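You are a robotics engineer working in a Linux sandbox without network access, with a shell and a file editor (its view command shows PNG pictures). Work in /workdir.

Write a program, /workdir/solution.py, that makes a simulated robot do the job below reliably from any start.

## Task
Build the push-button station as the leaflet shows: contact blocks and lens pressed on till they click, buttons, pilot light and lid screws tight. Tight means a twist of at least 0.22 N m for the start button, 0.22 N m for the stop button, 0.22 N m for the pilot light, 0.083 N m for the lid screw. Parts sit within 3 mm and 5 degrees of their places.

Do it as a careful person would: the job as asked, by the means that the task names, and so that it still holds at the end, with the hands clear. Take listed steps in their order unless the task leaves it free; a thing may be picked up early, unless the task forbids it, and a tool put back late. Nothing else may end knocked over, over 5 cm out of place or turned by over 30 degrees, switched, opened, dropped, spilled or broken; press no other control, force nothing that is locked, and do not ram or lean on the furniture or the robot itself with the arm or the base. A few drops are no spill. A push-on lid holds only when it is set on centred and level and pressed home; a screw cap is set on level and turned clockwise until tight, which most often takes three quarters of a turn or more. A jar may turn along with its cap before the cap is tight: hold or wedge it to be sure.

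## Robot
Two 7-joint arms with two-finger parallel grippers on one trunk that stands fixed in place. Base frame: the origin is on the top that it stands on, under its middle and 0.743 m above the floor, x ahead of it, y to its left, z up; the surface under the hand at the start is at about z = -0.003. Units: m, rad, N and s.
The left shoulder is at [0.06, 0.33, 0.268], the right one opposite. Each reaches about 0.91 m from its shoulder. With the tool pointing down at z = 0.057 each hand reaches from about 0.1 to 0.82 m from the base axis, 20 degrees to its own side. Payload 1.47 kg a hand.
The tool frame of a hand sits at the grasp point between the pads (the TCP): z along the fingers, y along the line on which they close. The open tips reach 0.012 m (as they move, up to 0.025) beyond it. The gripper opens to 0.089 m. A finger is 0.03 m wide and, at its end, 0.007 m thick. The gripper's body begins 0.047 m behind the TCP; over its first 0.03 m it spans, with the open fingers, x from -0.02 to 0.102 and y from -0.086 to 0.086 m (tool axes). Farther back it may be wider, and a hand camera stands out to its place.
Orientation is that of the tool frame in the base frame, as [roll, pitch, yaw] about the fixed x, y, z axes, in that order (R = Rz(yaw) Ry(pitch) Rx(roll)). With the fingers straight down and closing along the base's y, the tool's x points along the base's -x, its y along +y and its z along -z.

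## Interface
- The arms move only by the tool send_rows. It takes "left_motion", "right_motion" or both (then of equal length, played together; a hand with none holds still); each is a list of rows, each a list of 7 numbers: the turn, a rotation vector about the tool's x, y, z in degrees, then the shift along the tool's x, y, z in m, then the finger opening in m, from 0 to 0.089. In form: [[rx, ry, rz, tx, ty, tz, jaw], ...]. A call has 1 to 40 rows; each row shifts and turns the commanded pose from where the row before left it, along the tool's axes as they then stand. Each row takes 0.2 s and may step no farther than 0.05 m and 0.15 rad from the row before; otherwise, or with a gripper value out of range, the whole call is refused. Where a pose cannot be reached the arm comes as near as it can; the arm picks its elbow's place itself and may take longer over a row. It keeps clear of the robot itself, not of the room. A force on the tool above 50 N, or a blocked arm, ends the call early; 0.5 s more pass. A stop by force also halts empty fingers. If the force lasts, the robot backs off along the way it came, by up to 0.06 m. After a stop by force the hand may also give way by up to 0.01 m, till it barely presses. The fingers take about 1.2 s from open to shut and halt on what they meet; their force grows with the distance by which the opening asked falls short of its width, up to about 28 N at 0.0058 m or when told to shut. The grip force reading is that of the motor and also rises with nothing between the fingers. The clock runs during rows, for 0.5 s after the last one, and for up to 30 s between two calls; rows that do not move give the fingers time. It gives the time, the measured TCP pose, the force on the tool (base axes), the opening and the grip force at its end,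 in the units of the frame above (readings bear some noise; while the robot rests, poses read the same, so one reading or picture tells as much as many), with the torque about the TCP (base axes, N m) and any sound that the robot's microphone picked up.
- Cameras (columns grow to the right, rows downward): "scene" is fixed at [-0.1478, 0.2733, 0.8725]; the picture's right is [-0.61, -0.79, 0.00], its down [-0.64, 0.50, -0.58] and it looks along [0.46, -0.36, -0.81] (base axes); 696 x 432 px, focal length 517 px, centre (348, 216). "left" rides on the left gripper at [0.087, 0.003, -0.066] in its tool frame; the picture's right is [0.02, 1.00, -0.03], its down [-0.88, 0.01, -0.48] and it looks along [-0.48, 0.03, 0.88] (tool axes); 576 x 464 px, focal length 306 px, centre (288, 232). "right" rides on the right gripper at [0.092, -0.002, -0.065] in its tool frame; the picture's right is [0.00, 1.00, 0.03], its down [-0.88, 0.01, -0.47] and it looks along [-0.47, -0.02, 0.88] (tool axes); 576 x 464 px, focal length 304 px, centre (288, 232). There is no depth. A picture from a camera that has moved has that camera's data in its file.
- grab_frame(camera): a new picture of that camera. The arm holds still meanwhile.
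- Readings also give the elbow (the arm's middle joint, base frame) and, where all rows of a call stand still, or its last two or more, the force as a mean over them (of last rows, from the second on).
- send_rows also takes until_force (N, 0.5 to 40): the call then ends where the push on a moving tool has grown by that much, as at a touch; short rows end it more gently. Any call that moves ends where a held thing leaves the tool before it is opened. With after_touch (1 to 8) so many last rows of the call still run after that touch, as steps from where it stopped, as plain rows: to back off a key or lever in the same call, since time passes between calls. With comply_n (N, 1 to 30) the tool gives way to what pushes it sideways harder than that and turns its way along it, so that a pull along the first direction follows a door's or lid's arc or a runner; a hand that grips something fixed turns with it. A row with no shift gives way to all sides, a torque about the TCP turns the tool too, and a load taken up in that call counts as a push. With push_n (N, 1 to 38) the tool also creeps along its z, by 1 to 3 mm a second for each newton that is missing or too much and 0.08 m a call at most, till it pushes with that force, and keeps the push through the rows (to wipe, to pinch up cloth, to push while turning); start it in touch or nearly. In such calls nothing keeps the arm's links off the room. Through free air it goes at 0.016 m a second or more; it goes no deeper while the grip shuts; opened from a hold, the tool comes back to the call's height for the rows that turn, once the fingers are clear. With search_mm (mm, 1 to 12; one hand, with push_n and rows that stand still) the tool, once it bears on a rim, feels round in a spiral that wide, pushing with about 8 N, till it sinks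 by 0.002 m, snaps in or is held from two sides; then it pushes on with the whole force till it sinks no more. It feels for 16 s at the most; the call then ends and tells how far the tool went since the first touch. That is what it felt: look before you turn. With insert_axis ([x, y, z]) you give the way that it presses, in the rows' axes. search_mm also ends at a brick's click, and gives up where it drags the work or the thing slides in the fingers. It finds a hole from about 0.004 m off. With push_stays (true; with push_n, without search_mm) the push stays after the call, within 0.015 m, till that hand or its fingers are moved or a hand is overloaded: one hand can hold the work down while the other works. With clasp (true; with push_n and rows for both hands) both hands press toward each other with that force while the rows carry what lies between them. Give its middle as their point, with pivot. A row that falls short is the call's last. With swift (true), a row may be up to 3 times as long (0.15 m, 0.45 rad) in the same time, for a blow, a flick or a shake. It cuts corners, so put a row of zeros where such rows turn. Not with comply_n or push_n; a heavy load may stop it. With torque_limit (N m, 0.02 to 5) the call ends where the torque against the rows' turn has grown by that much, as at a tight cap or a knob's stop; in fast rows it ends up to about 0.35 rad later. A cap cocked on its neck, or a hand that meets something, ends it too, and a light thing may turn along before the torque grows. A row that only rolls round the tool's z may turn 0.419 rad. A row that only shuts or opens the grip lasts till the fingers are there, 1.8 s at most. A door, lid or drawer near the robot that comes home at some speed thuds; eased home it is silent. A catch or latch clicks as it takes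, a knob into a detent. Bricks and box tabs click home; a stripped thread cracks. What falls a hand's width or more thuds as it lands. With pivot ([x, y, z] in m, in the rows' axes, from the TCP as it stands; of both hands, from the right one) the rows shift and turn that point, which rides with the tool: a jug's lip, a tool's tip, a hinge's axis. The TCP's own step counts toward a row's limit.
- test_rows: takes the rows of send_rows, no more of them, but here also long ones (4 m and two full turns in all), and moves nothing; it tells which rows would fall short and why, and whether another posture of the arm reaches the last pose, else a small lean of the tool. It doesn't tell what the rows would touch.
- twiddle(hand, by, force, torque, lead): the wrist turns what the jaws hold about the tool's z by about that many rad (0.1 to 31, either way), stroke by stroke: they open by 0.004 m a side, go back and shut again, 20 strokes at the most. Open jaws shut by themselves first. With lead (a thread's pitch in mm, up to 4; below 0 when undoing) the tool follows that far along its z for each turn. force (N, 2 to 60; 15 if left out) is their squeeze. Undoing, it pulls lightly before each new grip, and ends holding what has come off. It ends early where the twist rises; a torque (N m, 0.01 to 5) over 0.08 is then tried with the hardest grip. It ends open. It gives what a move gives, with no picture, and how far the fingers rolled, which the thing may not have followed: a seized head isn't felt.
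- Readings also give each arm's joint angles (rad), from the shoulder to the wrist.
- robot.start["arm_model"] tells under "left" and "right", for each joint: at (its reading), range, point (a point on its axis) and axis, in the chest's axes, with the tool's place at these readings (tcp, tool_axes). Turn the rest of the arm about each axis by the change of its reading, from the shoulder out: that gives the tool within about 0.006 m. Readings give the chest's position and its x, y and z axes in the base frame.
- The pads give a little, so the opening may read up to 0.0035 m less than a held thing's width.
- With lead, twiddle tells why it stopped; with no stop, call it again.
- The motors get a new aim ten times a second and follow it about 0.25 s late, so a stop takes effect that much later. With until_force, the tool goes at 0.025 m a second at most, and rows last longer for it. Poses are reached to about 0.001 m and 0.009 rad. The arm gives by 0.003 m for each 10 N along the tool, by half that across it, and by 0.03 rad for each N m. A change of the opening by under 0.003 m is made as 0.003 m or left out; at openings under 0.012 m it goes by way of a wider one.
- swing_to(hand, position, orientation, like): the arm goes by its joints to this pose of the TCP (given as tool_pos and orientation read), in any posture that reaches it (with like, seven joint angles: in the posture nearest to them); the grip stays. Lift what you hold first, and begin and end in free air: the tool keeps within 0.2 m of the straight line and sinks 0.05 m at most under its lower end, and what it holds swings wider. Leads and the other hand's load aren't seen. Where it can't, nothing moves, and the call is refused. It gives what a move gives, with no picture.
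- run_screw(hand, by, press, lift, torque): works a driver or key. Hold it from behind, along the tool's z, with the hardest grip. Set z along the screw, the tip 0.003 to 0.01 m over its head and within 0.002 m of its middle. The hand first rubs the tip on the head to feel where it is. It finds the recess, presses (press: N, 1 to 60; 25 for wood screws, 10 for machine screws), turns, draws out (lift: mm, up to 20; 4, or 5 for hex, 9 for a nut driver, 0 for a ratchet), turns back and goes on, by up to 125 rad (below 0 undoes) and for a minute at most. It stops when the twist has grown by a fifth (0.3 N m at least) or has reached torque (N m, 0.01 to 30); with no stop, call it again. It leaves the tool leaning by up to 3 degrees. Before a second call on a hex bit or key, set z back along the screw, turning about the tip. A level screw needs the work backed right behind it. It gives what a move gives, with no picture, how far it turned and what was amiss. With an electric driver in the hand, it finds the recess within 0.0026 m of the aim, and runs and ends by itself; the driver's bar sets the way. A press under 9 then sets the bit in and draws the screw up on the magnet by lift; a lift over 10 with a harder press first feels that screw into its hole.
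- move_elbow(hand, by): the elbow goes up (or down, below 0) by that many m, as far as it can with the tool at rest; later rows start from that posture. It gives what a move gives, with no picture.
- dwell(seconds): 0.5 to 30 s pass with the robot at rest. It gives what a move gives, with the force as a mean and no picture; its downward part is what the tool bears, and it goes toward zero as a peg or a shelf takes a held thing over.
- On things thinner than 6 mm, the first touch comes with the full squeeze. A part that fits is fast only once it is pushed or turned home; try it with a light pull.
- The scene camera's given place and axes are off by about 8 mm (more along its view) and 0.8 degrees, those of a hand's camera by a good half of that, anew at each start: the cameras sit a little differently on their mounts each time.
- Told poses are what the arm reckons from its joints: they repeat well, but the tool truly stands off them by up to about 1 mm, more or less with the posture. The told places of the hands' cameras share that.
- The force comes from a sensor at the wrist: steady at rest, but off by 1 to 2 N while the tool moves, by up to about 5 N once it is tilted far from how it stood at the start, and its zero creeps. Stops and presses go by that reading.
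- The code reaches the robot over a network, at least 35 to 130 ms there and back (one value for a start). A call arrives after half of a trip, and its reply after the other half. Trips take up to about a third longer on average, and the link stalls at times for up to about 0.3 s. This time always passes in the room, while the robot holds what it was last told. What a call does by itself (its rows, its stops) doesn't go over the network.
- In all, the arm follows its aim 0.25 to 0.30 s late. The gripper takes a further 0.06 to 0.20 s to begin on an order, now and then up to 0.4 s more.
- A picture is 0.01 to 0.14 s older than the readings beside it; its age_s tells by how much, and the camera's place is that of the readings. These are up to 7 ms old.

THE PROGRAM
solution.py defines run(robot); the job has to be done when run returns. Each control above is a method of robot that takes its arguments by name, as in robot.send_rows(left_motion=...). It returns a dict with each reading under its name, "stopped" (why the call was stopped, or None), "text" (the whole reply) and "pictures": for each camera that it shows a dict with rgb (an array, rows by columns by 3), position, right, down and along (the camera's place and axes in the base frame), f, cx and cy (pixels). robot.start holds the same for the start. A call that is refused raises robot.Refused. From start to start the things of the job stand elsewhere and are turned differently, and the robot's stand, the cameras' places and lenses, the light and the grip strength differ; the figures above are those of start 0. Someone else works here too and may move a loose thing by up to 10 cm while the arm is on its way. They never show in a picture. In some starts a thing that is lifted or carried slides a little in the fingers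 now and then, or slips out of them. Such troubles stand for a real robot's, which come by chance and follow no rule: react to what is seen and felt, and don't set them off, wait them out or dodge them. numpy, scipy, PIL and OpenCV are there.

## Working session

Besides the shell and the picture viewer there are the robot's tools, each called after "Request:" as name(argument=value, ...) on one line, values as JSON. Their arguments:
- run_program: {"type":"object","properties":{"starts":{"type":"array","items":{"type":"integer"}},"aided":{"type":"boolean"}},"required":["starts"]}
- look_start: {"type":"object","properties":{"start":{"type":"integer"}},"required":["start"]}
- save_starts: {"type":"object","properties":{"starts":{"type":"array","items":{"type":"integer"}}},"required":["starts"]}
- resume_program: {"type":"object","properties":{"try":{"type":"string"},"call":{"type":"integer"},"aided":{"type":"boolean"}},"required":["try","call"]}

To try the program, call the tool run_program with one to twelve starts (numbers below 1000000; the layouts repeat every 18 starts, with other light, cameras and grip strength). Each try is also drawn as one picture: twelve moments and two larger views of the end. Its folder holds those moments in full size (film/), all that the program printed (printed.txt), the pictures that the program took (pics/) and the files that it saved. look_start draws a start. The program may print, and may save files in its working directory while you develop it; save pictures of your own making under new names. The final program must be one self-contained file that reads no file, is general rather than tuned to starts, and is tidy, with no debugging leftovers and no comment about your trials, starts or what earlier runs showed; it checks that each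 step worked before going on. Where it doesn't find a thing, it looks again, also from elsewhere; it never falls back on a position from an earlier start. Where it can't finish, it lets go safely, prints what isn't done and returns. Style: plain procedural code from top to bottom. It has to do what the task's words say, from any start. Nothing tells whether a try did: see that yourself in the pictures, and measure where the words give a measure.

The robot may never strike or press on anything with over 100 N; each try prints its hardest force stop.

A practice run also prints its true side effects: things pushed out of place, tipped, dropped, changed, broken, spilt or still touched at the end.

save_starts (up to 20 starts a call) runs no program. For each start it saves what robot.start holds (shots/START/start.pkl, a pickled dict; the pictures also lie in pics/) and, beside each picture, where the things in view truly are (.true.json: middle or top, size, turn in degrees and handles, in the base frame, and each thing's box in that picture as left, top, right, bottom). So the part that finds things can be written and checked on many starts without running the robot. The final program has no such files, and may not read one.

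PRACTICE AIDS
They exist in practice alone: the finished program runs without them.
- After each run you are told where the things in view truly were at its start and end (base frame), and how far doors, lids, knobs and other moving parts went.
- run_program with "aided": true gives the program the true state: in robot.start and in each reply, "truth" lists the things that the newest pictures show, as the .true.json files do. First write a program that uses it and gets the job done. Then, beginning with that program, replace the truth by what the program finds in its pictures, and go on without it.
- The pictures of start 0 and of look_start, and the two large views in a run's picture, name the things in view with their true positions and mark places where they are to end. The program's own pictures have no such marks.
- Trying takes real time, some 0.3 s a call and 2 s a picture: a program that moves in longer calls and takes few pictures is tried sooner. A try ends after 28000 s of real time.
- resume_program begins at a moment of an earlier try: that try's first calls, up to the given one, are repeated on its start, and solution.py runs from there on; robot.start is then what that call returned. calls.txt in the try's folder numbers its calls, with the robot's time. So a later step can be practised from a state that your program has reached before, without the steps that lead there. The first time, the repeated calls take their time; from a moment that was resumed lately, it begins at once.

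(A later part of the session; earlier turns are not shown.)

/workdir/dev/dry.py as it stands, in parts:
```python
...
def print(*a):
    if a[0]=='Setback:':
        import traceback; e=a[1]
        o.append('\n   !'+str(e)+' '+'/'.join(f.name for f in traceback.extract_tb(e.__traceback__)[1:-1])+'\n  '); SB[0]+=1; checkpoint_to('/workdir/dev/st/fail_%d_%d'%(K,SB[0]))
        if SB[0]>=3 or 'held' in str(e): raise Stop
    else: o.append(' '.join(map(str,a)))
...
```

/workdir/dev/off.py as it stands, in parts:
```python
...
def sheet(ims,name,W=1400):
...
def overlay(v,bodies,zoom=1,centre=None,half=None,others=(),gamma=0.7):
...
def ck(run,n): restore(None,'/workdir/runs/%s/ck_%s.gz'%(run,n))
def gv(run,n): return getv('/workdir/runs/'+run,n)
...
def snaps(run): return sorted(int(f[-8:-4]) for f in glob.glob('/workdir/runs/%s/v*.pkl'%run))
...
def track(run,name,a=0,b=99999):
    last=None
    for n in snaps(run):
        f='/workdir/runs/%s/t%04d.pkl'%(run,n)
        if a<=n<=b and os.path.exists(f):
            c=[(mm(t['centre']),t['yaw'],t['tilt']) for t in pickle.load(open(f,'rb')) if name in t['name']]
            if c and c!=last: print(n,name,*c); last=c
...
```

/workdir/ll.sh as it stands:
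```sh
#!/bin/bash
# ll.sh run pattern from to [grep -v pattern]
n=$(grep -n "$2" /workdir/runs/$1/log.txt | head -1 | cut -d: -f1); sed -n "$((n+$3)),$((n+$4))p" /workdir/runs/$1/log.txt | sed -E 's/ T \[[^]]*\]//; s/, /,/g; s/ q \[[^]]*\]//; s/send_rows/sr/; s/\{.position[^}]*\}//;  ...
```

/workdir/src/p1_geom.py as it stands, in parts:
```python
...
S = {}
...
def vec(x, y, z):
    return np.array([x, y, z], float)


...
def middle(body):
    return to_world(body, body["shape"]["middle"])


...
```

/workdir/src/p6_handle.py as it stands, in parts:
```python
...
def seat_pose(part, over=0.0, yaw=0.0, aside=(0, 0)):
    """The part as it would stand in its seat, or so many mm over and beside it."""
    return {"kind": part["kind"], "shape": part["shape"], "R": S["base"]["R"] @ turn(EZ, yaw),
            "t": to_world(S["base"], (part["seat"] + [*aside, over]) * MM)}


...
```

Request:
run_program(starts=[74,80,83,70,76,73,86,84,67,59], aided=true)

```text
start 74: the program ran to its end; ended at 3325 s after 1718 calls; force stops 0; side effects: none; picture: runs/053_start74/film.png
truly, at the start (base frame, m): button box base middle [0.238, -0.035, 0.028], turned 175.0 degrees; cable grommet middle [0.308, 0.045, 0.008], turned 85.0 degrees; blanking grommet middle [0.088, 0.024, 0.008], turned -173.0 degrees; button box lid middle [0.408, 0.105, 0.018], turned -103.0 degrees; green legend plate middle [0.366, -0.303, 0.001], turned -12.0 degrees; white legend plate middle [0.296, -0.389, 0.001], turned 177.0 degrees; green contact block middle [0.26, -0.28, 0.005], turned -167.0 degrees; green contact block middle [0.39, -0.171, 0.005], turned 56.0 degrees; red contact block middle [0.07, -0.218, 0.005], turned -171.0 degrees; red contact block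 middle [0.335, -0.212, 0.005], turned -59.0 degrees; white contact block middle [0.205, 0.185, 0.005], turned -147.0 degrees; blue contact block middle [0.109, -0.131, 0.005], turned -87.0 degrees; start button middle [0.432, -0.293, 0.016], turned 97.0 degrees; stop button middle [0.215, -0.208, 0.017], turned 170.0 degrees; pilot light middle [0.288, -0.145, 0.016], turned 87.0 degrees; amber lens middle [0.319, 0.274, 0.007], turned 72.0 degrees
truly, at the end (base frame, m): button box base middle [0.235, 0.003, 0.028], turned -106.0 degrees; cable grommet middle [0.254, 0.104, 0.015], turned 74.0 degrees; blanking grommet middle [0.198, -0.093, 0.015], turned 74.0 degrees; button box lid middle [0.235, 0.003, 0.043], turned -106.0 degrees; green legend plate middle [0.247, 0.055, 0.061], turned -107.0 degrees; red legend plate middle [0.232, 0.004, 0.061], turned -106.0 degrees; white legend plate middle [0.218, -0.048, 0.061], turned -106.0 degrees; start button middle [0.254, 0.054, 0.065], turned -106.0 degrees; stop button middle [0.239, 0.002, 0.074], turned -46.0 degrees; pilot light middle [0.225, -0.05, 0.066], turned -69.0 degrees; lid screw middle [0.28, 0.087, 0.058], turned 35.0 degrees; lid screw middle [0.223, -0.091, 0.062], turned -64.0 degrees; red screwdriver middle [0.379, -0.541, 0.112], turned -106.0 degrees
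[383] Setback: the white block slipped out of the fingers
[433] Setback: the white block lies otherwise than it seemed to
[545] Setback: no grip of the blue block suits its seat
[699] Setback: the white grommet lies otherwise than it seemed to
[729] Setback: the lid slipped out of the fingers
[1233] Setback: the screw lies otherwise than it seemed to
[1241] Setback: the screw lies otherwise than it seemed to
[1245] Setback: the screw lies otherwise than it seemed to
[1279] Setback: the screw does not sit in its place
[1386] Setback: the fingers did not get to the screw
[1404] Setback: the fingers did not get to the screw
[1416] Setback: the screw cannot be gripped as it lies
[1539] Setback: the screw was not found
[1615] Setback: the screw was not found
[1712] Setback: the screw was not found
[1712] Stopped: a step failed again and again
[1715] Not done: screw, screw, lens

start 80: the program ran to its end; ended at 2709 s after 1587 calls; force stops 0; side effects: none; picture: runs/053_start80/film.png
truly, at the start (base frame, m): button box base middle [0.314, -0.189, 0.026], turned -76.0 degrees; cable grommet middle [0.402, 0.221, 0.006], turned 126.0 degrees; blanking grommet middle [0.47, -0.052, 0.006], turned 109.0 degrees; button box lid middle [0.41, 0.079, 0.016], turned -84.0 degrees; green legend plate middle [0.477, -0.295, -0.001], turned 107.0 degrees; red legend plate middle [0.407, -0.244, -0.001], turned -69.0 degrees; white legend plate middle [0.373, -0.409, -0.001], turned 128.0 degrees; green contact block middle [0.296, -0.004, 0.003], turned -142.0 degrees; green contact block middle [0.24, -0.027, 0.003], turned -66.0 degrees; red contact block middle [0.469, -0.131, 0.003], turned 23.0 degrees; white contact block middle [0.101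, 0.077, 0.003], turned -47.0 degrees; blue contact block middle [0.396, -0.182, 0.003], turned -103.0 degrees; start button middle [0.366, -0.485, 0.014], turned 20.0 degrees; stop button middle [0.539, -0.455, 0.015], turned -44.0 degrees; pilot light middle [0.217, -0.341, 0.014], turned 176.0 degrees; amber lens middle [0.167, -0.247, 0.004], turned 51.0 degrees
truly, at the end (base frame, m): button box base middle [0.301, 0.003, 0.026], turned -96.0 degrees; blanking grommet middle [0.28, -0.102, 0.013], turned 85.0 degrees; button box lid middle [0.3, 0.002, 0.042], turned -95.0 degrees; green legend plate middle [0.303, 0.058, 0.061], turned -99.0 degrees; red legend plate middle [0.298, 0.002, 0.061], turned -95.0 degrees; white legend plate middle [0.292, -0.054, 0.061], turned -95.0 degrees; start button middle [0.31, 0.057, 0.066], turned 23.0 degrees; stop button middle [0.305, 0.001, 0.074], turned 77.0 degrees; pilot light middle [0.3, -0.055, 0.066], turned 56.0 degrees; amber lens middle [0.3, -0.055, 0.085], turned -43.0 degrees; lid screw middle [0.331, 0.097, 0.054], turned -91.0 degrees; lid screw middle [0.311, -0.096, 0.054], turned -91.0 degrees
[170] Setback: the green block is not between the fingers
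[572] Setback: the green plate slipped out of the fingers
[791] Setback: the green plate lay askew
[1136] Setback: the screw lies otherwise than it seemed to
[1587] The station is built.

start 83: the program ran to its end; ended at 2520 s after 1394 calls; force stops 0; side effects: none; picture: runs/053_start83/film.png
truly, at the start (base frame, m): button box base middle [0.442, -0.396, 0.025], turned 122.0 degrees; cable grommet middle [0.446, -0.112, 0.005], turned -33.0 degrees; blanking grommet middle [0.347, 0.1, 0.005], turned -32.0 degrees; button box lid middle [0.292, 0.066, 0.015], turned -38.0 degrees; green legend plate middle [0.594, -0.194, -0.002], turned -67.0 degrees; red legend plate middle [0.351, -0.234, -0.002], turned -105.0 degrees; white legend plate middle [0.854, -0.192, -0.002], turned -147.0 degrees; green contact block middle [0.403, -0.18, 0.002], turned -154.0 degrees; green contact block middle [0.283, -0.007, 0.002], turned 42.0 degrees; red contact block middle [0.355, -0.111, 0.002], turned -30.0 degrees; red contact block middle [0.188, 0.05, 0.002], turned 69.0 degrees; white contact block middle [0.251, -0.161, 0.002], turned 41.0 degrees; blue contact block middle [0.298, -0.349, 0.002], turned 50.0 degrees; start button middle [0.545, -0.54, 0.013], turned -132.0 degrees; stop button middle [0.484, -0.235, 0.014], turned -41.0 degrees; pilot light middle [0.521, -0.092, 0.013], turned 120.0 degrees
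truly, at the end (base frame, m): button box base middle [0.219, -0.077, 0.025], turned -100.0 degrees; blanking grommet middle [0.192, -0.178, 0.012], turned -100.0 degrees; button box lid middle [0.22, -0.077, 0.041], turned -100.0 degrees; green legend plate middle [0.227, -0.023, 0.059], turned -100.0 degrees; red legend plate middle [0.217, -0.077, 0.059], turned -101.0 degrees; white legend plate middle [0.207, -0.131, 0.059], turned -102.0 degrees; start button middle [0.233, -0.024, 0.063], turned -100.0 degrees; stop button middle [0.224, -0.078, 0.072], turned -16.0 degrees; pilot light middle [0.214, -0.132, 0.064], turned 44.0 degrees; amber lens middle [0.214, -0.132, 0.082], turned 58.0 degrees; lid screw middle [0.222, -0.174, 0.052], turned 83.0 degrees
[135] Setback: the green block lies otherwise than it seemed to
[182] Setback: the red block lies otherwise than it seemed to
[649] Setback: the white plate cannot be gripped as it lies
[1391] The station is built.

start 70: the program ran to its end; ended at 2420 s after 1357 calls; force stops 0; side effects: none; picture: runs/053_start70/film.png
truly, at the start (base frame, m): button box base middle [0.335, 0.038, 0.024], turned -85.0 degrees; cable grommet middle [0.159, 0.083, 0.005], turned 144.0 degrees; blanking grommet middle [0.184, -0.078, 0.005], turned -46.0 degrees; button box lid middle [0.378, 0.316, 0.015], turned -84.0 degrees; green legend plate middle [0.296, -0.349, -0.002], turned 165.0 degrees; red legend plate middle [0.422, -0.144, -0.002], turned 8.0 degrees; white legend plate middle [0.098, -0.177, -0.002], turned -48.0 degrees; green contact block middle [0.258, 0.216, 0.002], turned 125.0 degrees; green contact block middle [0.324, 0.194, 0.002], turned 146.0 degrees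; red contact block middle [0.252, 0.29, 0.002], turned -44.0 degrees; red contact block middle [0.393, 0.157, 0.002], turned -68.0 degrees; white contact block middle [0.455, 0.147, 0.002], turned 35.0 degrees; blue contact block middle [0.278, 0.366, 0.002], turned -156.0 degrees; start button middle [0.419, 0.024, 0.012], turned -10.0 degrees; stop button middle [0.426, -0.294, 0.014], turned -42.0 degrees; pilot light middle [0.553, -0.264, 0.013], turned 81.0 degrees
truly, at the end (base frame, m): button box base middle [0.334, 0.044, 0.024], turned -88.0 degrees; cable grommet middle [0.321, 0.144, 0.011], turned 91.0 degrees; blanking grommet middle [0.329, -0.056, 0.011], turned -88.0 degrees; button box lid middle [0.334, 0.043, 0.039], turned -88.0 degrees; green legend plate middle [0.329, 0.096, 0.057], turned -86.0 degrees; red legend plate middle [0.331, 0.044, 0.057], turned -88.0 degrees; white legend plate middle [0.333, -0.01, 0.057], turned -88.0 degrees; start button middle [0.336, 0.096, 0.061], turned 26.0 degrees; stop button middle [0.338, 0.044, 0.069], turned -29.0 degrees; amber lens middle [0.34, -0.009, 0.079], turned -22.0 degrees; lid screw middle [0.35, 0.136, 0.05], turned -142.0 degrees
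[990] Setback: the screw lies otherwise than it seemed to
[1352] The station is built.

start 76: the program ran to its end; ended at 3122 s after 1776 calls; force stops 0; side effects: none; picture: runs/053_start76/film.png
truly, at the start (base frame, m): button box base middle [0.285, -0.188, 0.018], turned 9.0 degrees; cable grommet middle [0.33, -0.039, 0.001], turned -135.0 degrees; blanking grommet middle [0.249, 0.02, 0.001], turned 161.0 degrees; button box lid middle [0.403, 0.132, 0.01], turned -105.0 degrees; green legend plate middle [0.478, -0.28, -0.005], turned 94.0 degrees; red legend plate middle [0.198, -0.296, -0.005], turned 9.0 degrees; white legend plate middle [0.259, -0.443, -0.005], turned 163.0 degrees; green contact block middle [0.433, -0.194, -0.002], turned 121.0 degrees; green contact block middle [0.167, 0.034, -0.002], turned 119.0 degrees; red contact block middle [0.086, 0.073, -0.002], turned -59.0 degrees; red contact block middle [0.451, -0.042, -0.002], turned 115.0 degrees; white contact block middle [0.348, 0.26, -0.002], turned -42.0 degrees; blue contact block middle [0.131, 0.199, -0.002], turned 54.0 degrees; start button middle [0.601, -0.391, 0.007], turned 74.0 degrees; stop button middle [0.378, -0.502, 0.009], turned -59.0 degrees; pilot light middle [0.293, -0.084, 0.008], turned -72.0 degrees
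truly, at the end (base frame, m): button box base middle [0.24, -0.016, 0.018], turned -104.0 degrees; cable grommet middle [0.254, 0.075, 0.007], turned -104.0 degrees; blanking grommet middle [0.21, -0.104, 0.007], turned -104.0 degrees; button box lid middle [0.241, -0.017, 0.032], turned -104.0 degrees; green legend plate middle [0.249, 0.032, 0.049], turned -103.0 degrees; red legend plate middle [0.238, -0.016, 0.049], turned -103.0 degrees; white legend plate middle [0.227, -0.063, 0.049], turned -104.0 degrees; start button middle [0.256, 0.03, 0.052], turned -19.0 degrees; stop button middle [0.244, -0.017, 0.06], turned -127.0 degrees; pilot light middle [0.233, -0.065, 0.053], turned 174.0 degrees; amber lens middle [0.233, -0.065, 0.069], turned 42.0 degrees; lid screw middle [0.277, 0.062, 0.042], turned 146.0 degrees
[562] Setback: the left arm did not get through
[681] Setback: the right arm did not get through
[697] Setback: the right arm did not get through
[817] Setback: the right arm did not get through
[1089] Setback: the left arm did not get through
[1111] Setback: the left arm did not get through
[1124] Setback: the right arm did not get through
[1175] Setback: the left arm did not get through
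[1181] Setback: the right arm did not get through
[1197] Setback: the left arm did not get through
[1750] The station is built.

start 73: the program ran to its end; ended at 2506 s after 1425 calls; force stops 0; side effects: none; picture: runs/053_start73/film.png
truly, at the start (base frame, m): button box base middle [0.315, 0.086, 0.025], turned -82.0 degrees; cable grommet middle [0.171, -0.004, 0.005], turned -8.0 degrees; blanking grommet middle [0.109, 0.25, 0.005], turned 166.0 degrees; button box lid middle [0.165, 0.499, 0.015], turned 175.0 degrees; green legend plate middle [0.115, 0.042, -0.002], turned 178.0 degrees; red legend plate middle [0.199, 0.2, -0.002], turned -40.0 degrees; white legend plate middle [0.126, -0.091, -0.002], turned -2.0 degrees; green contact block middle [0.106, 0.172, 0.002], turned 90.0 degrees; green contact block middle [0.479, 0.354, 0.002], turned -168.0 degrees; red contact block middle [0.274, 0.344, 0.002], turned 141.0 degrees; red contact block middle [0.449, 0.127, 0.002], turned 69.0 degrees; white contact block middle [0.227, 0.398, 0.002], turned -26.0 degrees; blue contact block middle [0.39, 0.352, 0.002], turned 162.0 degrees; start button middle [0.204, 0.115, 0.012], turned -74.0 degrees; stop button middle [0.42, -0.006, 0.014], turned 174.0 degrees; pilot light middle [0.36, 0.274, 0.013], turned -61.0 degrees
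truly, at the end (base frame, m): button box base middle [0.317, 0.038, 0.025], turned -93.0 degrees; cable grommet middle [0.312, 0.144, 0.011], turned 87.0 degrees; blanking grommet middle [0.303, -0.066, 0.011], turned -93.0 degrees; button box lid middle [0.318, 0.038, 0.041], turned -93.0 degrees; green legend plate middle [0.317, 0.094, 0.06], turned -91.0 degrees; red legend plate middle [0.314, 0.038, 0.06], turned -93.0 degrees; white legend plate middle [0.312, -0.017, 0.06], turned -93.0 degrees; start button middle [0.324, 0.094, 0.064], turned -47.0 degrees; stop button middle [0.322, 0.038, 0.072], turned 46.0 degrees; pilot light middle [0.32, -0.017, 0.064], turned -13.0 degrees; amber lens middle [0.32, -0.017, 0.083], turned -77.0 degrees; lid screw middle [0.342, 0.134, 0.052], turned 44.0 degrees
[458] Setback: the white grommet is not as it was
[564] Setback: the right arm did not get through
[1420] The station is built.

start 86: the program ran to its end; ended at 2604 s after 1471 calls; force stops 0; side effects: none; picture: runs/053_start86/film.png
truly, at the start (base frame, m): button box base middle [0.281, -0.101, 0.022], turned -81.0 degrees; cable grommet middle [0.14, -0.084, 0.004], turned -35.0 degrees; blanking grommet middle [0.206, 0.114, 0.004], turned 154.0 degrees; button box lid middle [0.364, 0.156, 0.013], turned 89.0 degrees; green legend plate middle [0.497, -0.408, -0.004], turned 85.0 degrees; red legend plate middle [0.36, -0.103, -0.004], turned -14.0 degrees; white legend plate middle [0.085, -0.152, -0.004], turned -94.0 degrees; green contact block middle [0.346, -0.03, 0.0], turned -112.0 degrees; green contact block middle [0.209, 0.234, 0.0], turned 64.0 degrees; red contact block middle [0.439, -0.004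, 0.0], turned -140.0 degrees; red contact block middle [0.03, 0.227, 0.0], turned 49.0 degrees; white contact block middle [0.292, 0.115, 0.0], turned -61.0 degrees; blue contact block middle [0.455, -0.292, 0.0], turned -30.0 degrees; start button middle [0.18, -0.401, 0.01], turned -85.0 degrees; stop button middle [0.415, -0.239, 0.012], turned -106.0 degrees; pilot light middle [0.365, -0.412, 0.011], turned 146.0 degrees
truly, at the end (base frame, m): button box base middle [0.278, -0.018, 0.022], turned -93.0 degrees; cable grommet middle [0.274, 0.083, 0.01], turned -93.0 degrees; blanking grommet middle [0.264, -0.118, 0.01], turned 87.0 degrees; button box lid middle [0.279, -0.018, 0.037], turned -93.0 degrees; green legend plate middle [0.278, 0.035, 0.055], turned -93.0 degrees; red legend plate middle [0.275, -0.018, 0.055], turned -93.0 degrees; white legend plate middle [0.273, -0.071, 0.056], turned -93.0 degrees; start button middle [0.285, 0.035, 0.059], turned 127.0 degrees; stop button middle [0.283, -0.018, 0.068], turned 86.0 degrees; pilot light middle [0.28, -0.071, 0.06], turned 154.0 degrees; amber lens middle [0.28, -0.071, 0.079], turned 3.0 degrees; lid screw middle [0.302, 0.073, 0.048], turned -68.0 degrees; red screwdriver middle [0.381, -0.473, 0.105], turned -103.0 degrees
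[227] Setback: the left arm did not get through
[398] Setback: the right arm did not get through
[1458] The station is built.

start 84: the program ran to its end; ended at 2657 s after 1505 calls; force stops 0; side effects: none; picture: runs/053_start84/film.png
truly, at the start (base frame, m): button box base middle [0.375, -0.304, 0.021], turned 150.0 degrees; cable grommet middle [0.193, 0.104, 0.003], turned -73.0 degrees; blanking grommet middle [0.292, -0.09, 0.003], turned 93.0 degrees; button box lid middle [0.46, 0.026, 0.012], turned -72.0 degrees; green legend plate middle [0.219, -0.392, 0.005], turned 100.0 degrees; red legend plate middle [0.17, -0.29, -0.003], turned 66.0 degrees; white legend plate middle [0.335, -0.445, -0.003], turned 138.0 degrees; green contact block middle [0.489, -0.122, 0.0], turned -136.0 degrees; green contact block middle [0.105, 0.12, 0.0], turned 40.0 degrees; red contact block middle [0.191, -0.146, 0.0], turned 44.0 degrees; red contact block middle [0.348, -0.051, 0.0], turned 24.0 degrees; white contact block middle [0.43, -0.197, 0.0], turned 88.0 degrees; blue contact block middle [0.286, -0.152, 0.0], turned -135.0 degrees; stop button middle [0.23, -0.216, 0.011], turned 149.0 degrees; pilot light middle [0.158, -0.222, 0.011], turned 85.0 degrees; amber lens middle [0.364, -0.126, 0.002], turned -155.0 degrees
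truly, at the end (base frame, m): button box base middle [0.252, -0.001, 0.021], turned -102.0 degrees; cable grommet middle [0.263, 0.093, 0.009], turned -102.0 degrees; button box lid middle [0.252, -0.001, 0.035], turned -102.0 degrees; green legend plate middle [0.26, 0.048, 0.052], turned -102.0 degrees; red legend plate middle [0.249, -0.001, 0.052], turned -102.0 degrees; white legend plate middle [0.239, -0.049, 0.052], turned -102.0 degrees; start button middle [0.266, 0.047, 0.056], turned -171.0 degrees; stop button middle [0.256, -0.002, 0.064], turned -16.0 degrees; pilot light middle [0.246, -0.05, 0.057], turned 18.0 degrees; amber lens middle [0.246, -0.05, 0.073], turned -139.0 degrees; lid screw middle [0.288, 0.079, 0.046], turned -91.0 degrees; red screwdriver middle [0.353, -0.552, 0.099], turned -94.0 degrees
[453] Setback: the lid slipped out of the fingers
[518] Setback: the green plate may have tipped as it was set down
[1114] Setback: the screw is not between the fingers
[1503] The station is built.

start 67: the program ran to its end; ended at 2732 s after 1493 calls; force stops 0; side effects: none; picture: runs/053_start67/film.png
truly, at the start (base frame, m): button box base middle [0.184, -0.054, 0.02], turned -114.0 degrees; cable grommet middle [0.234, 0.208, 0.001], turned -115.0 degrees; blanking grommet middle [0.477, 0.338, 0.001], turned 114.0 degrees; button box lid middle [0.411, 0.308, 0.011], turned -96.0 degrees; green legend plate middle [0.357, -0.039, -0.006], turned 134.0 degrees; red legend plate middle [0.413, -0.251, -0.006], turned -72.0 degrees; white legend plate middle [0.463, -0.043, -0.006], turned -180.0 degrees; green contact block middle [0.331, 0.35, -0.002], turned -89.0 degrees; green contact block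 middle [0.367, 0.04, -0.002], turned 174.0 degrees; red contact block middle [0.287, 0.415, -0.002], turned 18.0 degrees; red contact block middle [0.293, 0.197, -0.002], turned -83.0 degrees; white contact block middle [0.246, 0.347, -0.002], turned 169.0 degrees; blue contact block middle [0.354, 0.115, -0.002], turned -110.0 degrees; start button middle [0.205, -0.235, 0.008], turned 70.0 degrees; stop button middle [0.39, -0.179, 0.009], turned 177.0 degrees; pilot light middle [0.561, -0.26, 0.009], turned 51.0 degrees
truly, at the end (base frame, m): button box base middle [0.274, 0.02, 0.02], turned -96.0 degrees; button box lid middle [0.274, 0.02, 0.035], turned -96.0 degrees; green legend plate middle [0.277, 0.073, 0.054], turned -96.0 degrees; red legend plate middle [0.271, 0.02, 0.054], turned -97.0 degrees; white legend plate middle [0.266, -0.033, 0.054], turned -96.0 degrees; start button middle [0.283, 0.073, 0.057], turned 173.0 degrees; stop button middle [0.278, 0.02, 0.066], turned -16.0 degrees; pilot light middle [0.273, -0.034, 0.058], turned -133.0 degrees; amber lens middle [0.273, -0.034, 0.076], turned 22.0 degrees; lid screw middle [0.303, 0.111, 0.046], turned 14.0 degrees; lid screw middle [0.284, -0.074, 0.046], turned 29.0 degrees
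[1490] The station is built.

start 59: the program ran to its end; ended at 3133 s after 1794 calls; force stops 0; side effects: none; picture: runs/053_start59/film.png
truly, at the start (base frame, m): button box base middle [0.291, -0.168, 0.025], turned -102.0 degrees; cable grommet middle [0.198, -0.269, 0.008], turned 164.0 degrees; blanking grommet middle [0.445, -0.31, 0.008], turned 80.0 degrees; button box lid middle [0.446, 0.022, 0.017], turned -130.0 degrees; green legend plate middle [0.219, -0.432, 0.001], turned -87.0 degrees; red legend plate middle [0.065, -0.47, 0.001], turned -3.0 degrees; white legend plate middle [0.56, -0.546, 0.001], turned 31.0 degrees; green contact block middle [0.246, 0.045, 0.005], turned 81.0 degrees; green contact block middle [0.339, 0.08, 0.005], turned -83.0 degrees; red contact block middle [0.215, -0.206, 0.005], turned -43.0 degrees; red contact block middle [0.454, -0.213, 0.005], turned -30.0 degrees; white contact block middle [0.409, -0.19, 0.005], turned -21.0 degrees; blue contact block middle [0.115, 0.047, 0.005], turned 156.0 degrees; start button middle [0.324, -0.52, 0.014], turned 164.0 degrees; stop button middle [0.404, -0.38, 0.016], turned -28.0 degrees; pilot light middle [0.486, -0.175, 0.015], turned -22.0 degrees
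truly, at the end (base frame, m): button box base middle [0.299, -0.042, 0.025], turned -103.0 degrees; blanking grommet middle [0.269, -0.13, 0.013], turned -103.0 degrees; button box lid middle [0.299, -0.041, 0.039], turned -103.0 degrees; green legend plate middle [0.308, 0.007, 0.056], turned -106.0 degrees; red legend plate middle [0.296, -0.041, 0.056], turned -105.0 degrees; white legend plate middle [0.286, -0.088, 0.056], turned -103.0 degrees; start button middle [0.314, 0.005, 0.059], turned 123.0 degrees; stop button middle [0.303, -0.042, 0.067], turned -163.0 degrees; pilot light middle [0.292, -0.09, 0.06], turned 173.0 degrees; amber lens middle [0.292, -0.09, 0.076], turned -59.0 degrees; lid screw middle [0.297, -0.128, 0.049], turned 47.0 degrees; lid screw middle [0.336, 0.037, 0.049], turned 115.0 degrees; red screwdriver middle [0.378, -0.655, 0.101], turned -114.0 degrees
[691] Setback: the white plate slipped out of the fingers
[1792] The station is built.
```

```bash
cd /workdir; grep -c leant runs/053*/log.txt | tr '\n' ' '; W=170 ./ll.sh 053_start74 "screw lies otherwise" -8 230 "swing_to\|snap\| sr \|plancpu\|CHECK\|== " | head -60; cat > /tmp/a.py <<'E'
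exec(open('dev/off.py').read())
track('053_start74','lid screw',1200,1500)
E
python3 /tmp/a.py | cut -c1-200
```

```text
runs/053_start59/log.txt:3 runs/053_start67/log.txt:0 runs/053_start70/log.txt:0 runs/053_start73/log.txt:0 runs/053_start74/log.txt:0 runs/053_start76/log.txt:0 runs/053_start80/log.txt:0 runs/053_start83/log.txt:0 runs/053_start84/log.txt:0 runs/053_start86/log.txt:0    # take screw 2.49 right [384.0,-102.2,3.1] grip [-18.2,0.0,35.7] w 9.6 lean 64 16 to 270
!! Setback: the screw lies otherwise than it seemed to
   # take screw 4.95 left [382.9,-101.5,3.1] grip [-20.7,0.0,19.5] w 9.6 lean 0 0 to [372.0,-9.0,1.5]
!! Setback: the screw lies otherwise than it seemed to
   # take screw 4.02 left [381.2,-100.5,3.2] grip [-20.8,0.0,30.0] w 9.6 lean 8 72 to 285
!! Setback: the screw lies otherwise than it seemed to
   # take screw 5.24 left [381.7,-104.3,3.2] grip [-19.3,0.0,27.4] w 9.6 lean 0 80 to 270
   # refit screw [0.2,0.6,0.0] 2.3 0.42
   # inhand screw [-5.4,0.1,1.0] [-0.0,0.2,-0.0] 0.47
   # refit box [-0.3,-0.0,0.0] 0.1 0.49
   # over screw [-0.3,-0.4,8.6] 
   # sits screw False 1 0.13
   # sits screw False 3 0.07
   # sits screw False 3 0.08
   # refit box [0.0,-0.0,0.1] -0.0 0.63
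!! Setback: the screw does not sit in its place
   # inspect screw [266.4,-312.0,3.1] 0.12 [268.5,-322.4,3.0] [-0.98,0.0,0.17] cpu 0.9
   # inspect screw [138.7,-272.0,3.0] 0.26 [131.8,-267.1,2.9] [-0.98,-0.0,0.17] cpu 1.0
   # inspect screw [267.7,-321.1,3.0] 0.12 [269.5,-323.2,2.9] [-0.98,-0.0,0.17] cpu 0.9
   # inspect screw [501.6,63.6,3.2] 0.29 [509.4,34.3,3.2] [-0.98,0.0,0.17] cpu 0.8
   # inspect screw [282.4,-482.5,3.2] 0.13 [278.5,-456.9,3.0] [-0.98,-0.0,0.17] cpu 1.2
   # inspect screw [511.9,23.4,3.2] 0.3 [546.8,26.1,3.2] [-0.98,0.0,0.17] cpu 0.7
   # over screw [-54.6,-32.0,19.9] seen
   # refit screw [0.3,0.3,0.0] -1.7 0.39
   # take screw 9.66 right [205.5,-33.9,67.6] grip [-24.6,-2.6,14.4] w 18.8 lean 22 22 to [329.2,-125.5,1.5]
   # refit screw [5.5,-1.4,0.0] -7.3 0.37
!! Setback: the fingers did not get to the screw
   # over screw [-55.1,-26.3,21.4] seen
   # refit screw [-1.5,0.1,0.0] 3.7 0.38
   # take screw 4.25 left [209.2,-34.8,69.1] grip [-20.8,-9.0,12.8] w 18.6 lean 0 0 to [384.4,28.3,1.5]
   # refit screw [2.2,-5.6,-0.0] 1.2 0.71
!! Setback: the fingers did not get to the screw
   # over screw [-50.2,-24.1,22.9] seen
```

```bash
cd /workdir && W=150 ./ll.sh 053_start74 "take screw 5.24" 1 26 "swing_to\|plancpu\|CHECK\|== " ; cat > /tmp/a.py <<'E'
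exec(open('dev/off.py').read())
run='053_start74'; ck(run,1245); sn=[n for n in snaps(run) if 1225<n<1275]; print(sn)
scr=[p for p in S['parts'] if p['kind']=='screw' and not p.get('seated')][0]
ims=[]
for n in sn[:4]:
    v=gv(run,n); ims.append(overlay(v,[],4,middle(scr),42))
v=gv(run,sn[4]); ims.append(overlay(v,[],3,v['p']+v['R']@[0,0,.03],75))
for n in sn[5:7]:
    v=gv(run,n); ims.append(overlay(v,[],3,seat_pose(scr,14)['t'],75))
s2=[n for n in snaps(run) if 1370<n<1417]; print(s2)
for n in s2[1:2]+s2[-3:-1]:
    v=gv(run,n); ims.append(overlay(v,[],3,vec(.21,-.05,.065),75))
sheet(ims,'a')
E
python3 /tmp/a.py | cut -c1-200
```

```text
1248 sr l 1 [376.0,-90.0,90.7] F [0.6,0.2,-0.2] w 0.0217 g 0.0
1249 snap left 3286
   # refit screw [0.2,0.6,0.0] 2.3 0.42
1250 sr l 1 {uf7} [375.3,-89.6,70.3] F [0.3,-0.3,-0.1] w 0.0217 g 0.0
1251 sr l 5 {uf7.0} [375.6,-90.0,28.4] F [0.4,-0.2,-0.1] w 0.0217 g 0.0
1252 sr l 7 {uf4.0} [375.8,-90.0,24.5] F [0.8,-0.2,0.0] w 0.0213 g 0.1 @7 TOUCH
1253 sr l 1 [375.3,-90.9,24.7] F [0.4,0.0,0.0] w 0.0217 g 0.0
1254 sr l 1 [375.3,-91.0,24.6] F [0.7,-0.3,0.0] w 0.0091 g 27.9
1255 sr l 3 [374.7,-90.6,74.7] F [0.3,-0.3,-0.2] w 0.0091 g 28.1
1256 sr l 3 [374.1,-91.1,149.5] F [0.7,-0.1,0.0] w 0.0091 g 27.8
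1259 sr l 1 [245.1,-97.1,115.9] F [1.3,-0.8,-0.1] w 0.0091 g 28.0
1260 snap left 3304
   # inhand screw [-5.4,0.1,1.0] [-0.0,0.2,-0.0] 0.47
   # refit box [-0.3,-0.0,0.0] 0.1 0.49
1261 sr l 1 [245.6,-97.1,104.0] F [1.5,-0.3,-0.2] w 0.0091 g 27.9
1262 sr l 1 {uf7.0} [245.4,-96.8,94.0] F [1.3,-0.5,-0.2] w 0.0091 g 27.7
1263 sr l 9 {uf4.0} [245.2,-96.3,86.2] F [1.1,0.1,2.0] w 0.0091 g 28.0
   # over screw [-0.3,-0.4,8.6] 
1264 sr l 1 [245.2,-96.2,85.8] F [1.0,-0.5,0.1] w 0.0152 g 0.0
1265 sr l 3 [244.9,-96.2,145.8] F [0.9,-0.3,-0.5] w 0.0152 g 0.0
1266 snap left 3312
   # sits screw False 1 0.13
[1226, 1228, 1233, 1241, 1245, 1249, 1260, 1266, 1269, 1271, 1273]
[1373, 1375, 1377, 1379, 1382, 1389, 1391, 1393, 1395, 1401, 1410, 1412, 1414, 1416]
```

View /workdir/v/a.png

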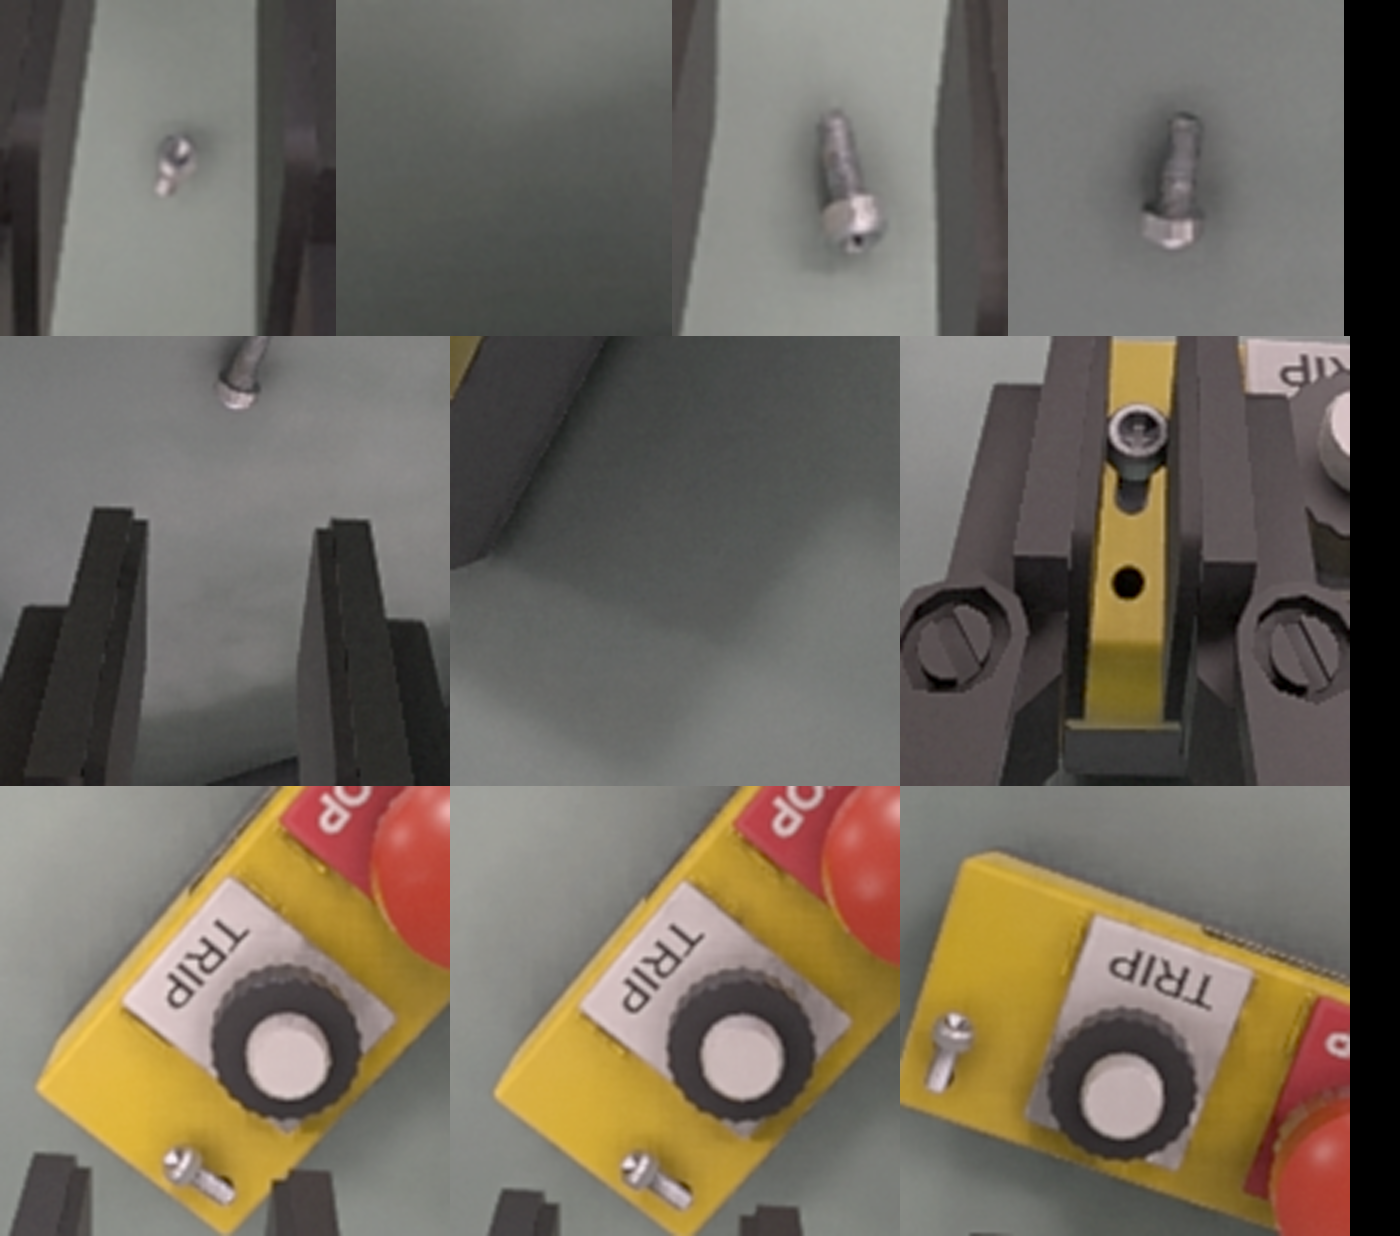

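```bash
cd /workdir && wc -l src/*.py && grep -n leant runs/053_start59/log.txt | cut -c1-600
```

```text
## context 11
grommets: taps instead of search_mm; refit has rivals (tracked for station); lose() replaces forget(); drive = find_recess + quarter_turns. dev/t30.py (station refit), t35.py (small refit)
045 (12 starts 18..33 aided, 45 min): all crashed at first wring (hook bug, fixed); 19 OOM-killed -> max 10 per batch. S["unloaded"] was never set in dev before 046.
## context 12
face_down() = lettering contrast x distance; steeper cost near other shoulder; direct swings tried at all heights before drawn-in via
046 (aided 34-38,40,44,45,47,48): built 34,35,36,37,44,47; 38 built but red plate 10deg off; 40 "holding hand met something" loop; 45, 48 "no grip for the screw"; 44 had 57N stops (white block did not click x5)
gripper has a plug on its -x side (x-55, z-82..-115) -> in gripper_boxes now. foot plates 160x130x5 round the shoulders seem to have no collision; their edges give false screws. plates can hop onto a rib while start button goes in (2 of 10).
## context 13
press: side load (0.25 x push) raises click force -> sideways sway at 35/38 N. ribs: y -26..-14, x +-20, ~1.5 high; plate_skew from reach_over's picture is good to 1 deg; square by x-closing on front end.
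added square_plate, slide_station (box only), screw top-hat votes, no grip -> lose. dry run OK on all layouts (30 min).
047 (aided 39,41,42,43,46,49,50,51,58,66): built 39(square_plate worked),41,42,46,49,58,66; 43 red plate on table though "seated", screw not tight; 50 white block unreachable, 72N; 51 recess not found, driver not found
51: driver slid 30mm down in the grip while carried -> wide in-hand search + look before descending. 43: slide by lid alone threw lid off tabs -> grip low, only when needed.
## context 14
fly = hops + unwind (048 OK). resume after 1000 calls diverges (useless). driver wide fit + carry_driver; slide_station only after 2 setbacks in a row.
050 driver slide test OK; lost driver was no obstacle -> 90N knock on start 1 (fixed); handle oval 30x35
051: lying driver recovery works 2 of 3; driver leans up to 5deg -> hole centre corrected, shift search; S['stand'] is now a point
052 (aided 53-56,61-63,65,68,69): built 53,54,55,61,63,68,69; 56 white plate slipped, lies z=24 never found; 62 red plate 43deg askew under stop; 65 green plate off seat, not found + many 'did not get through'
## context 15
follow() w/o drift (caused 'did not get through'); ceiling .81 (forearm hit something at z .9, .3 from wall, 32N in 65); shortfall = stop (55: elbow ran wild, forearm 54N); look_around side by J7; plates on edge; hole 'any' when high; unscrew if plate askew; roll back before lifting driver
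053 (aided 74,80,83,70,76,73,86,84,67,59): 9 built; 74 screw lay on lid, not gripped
   223 src/p1_geom.py
   109 src/p2_parts.py
   270 src/p3_vision.py
   404 src/p4_motion.py
   519 src/p5_survey.py
   406 src/p6_handle.py
   629 src/p7_task.py
  2560 total
1496:1128 1920.5/2842 send_rows r 1 {} [354.3, 32.1, 95.3] F [-0.5, 0.1, 0.0] T [-0.02, -0.02, 0.02] w 0.0084 g 27.9 q [0.49, 1.2, 0.13, 0.96, 0.6, 2.2, -2.53] the right forearm leant on something, up to 28 N stopped in row 1 (right hand): the arm was blocked; the commanded pose is now the measured one
1497:1129 1921.8/2843 send_rows r 1 {'until_force': 7.0} [354.1, 31.9, 84.8] F [-0.5, 0.4, 0.3] T [-0.03, -0.05, 0.06] w 0.0084 g 27.4 q [0.5, 1.23, 0.13, 0.94, 0.59, 2.19, -2.54] the right forearm leant on something, up to 22 N stopped in row 1 (right hand): the arm was blocked; the commanded pose is now the measured one
1502:1132 1925.9/2848 send_rows r 9 {'until_force': 4.0} [354.9, 33.3, 77.2] F [-0.3, 0.5, 0.1] T [-0.03, -0.01, 0.07] w 0.0084 g 28.6 q [0.5, 1.26, 0.13, 0.92, 0.59, 2.19, -2.54] the right forearm leant on something, up to 8 N
```

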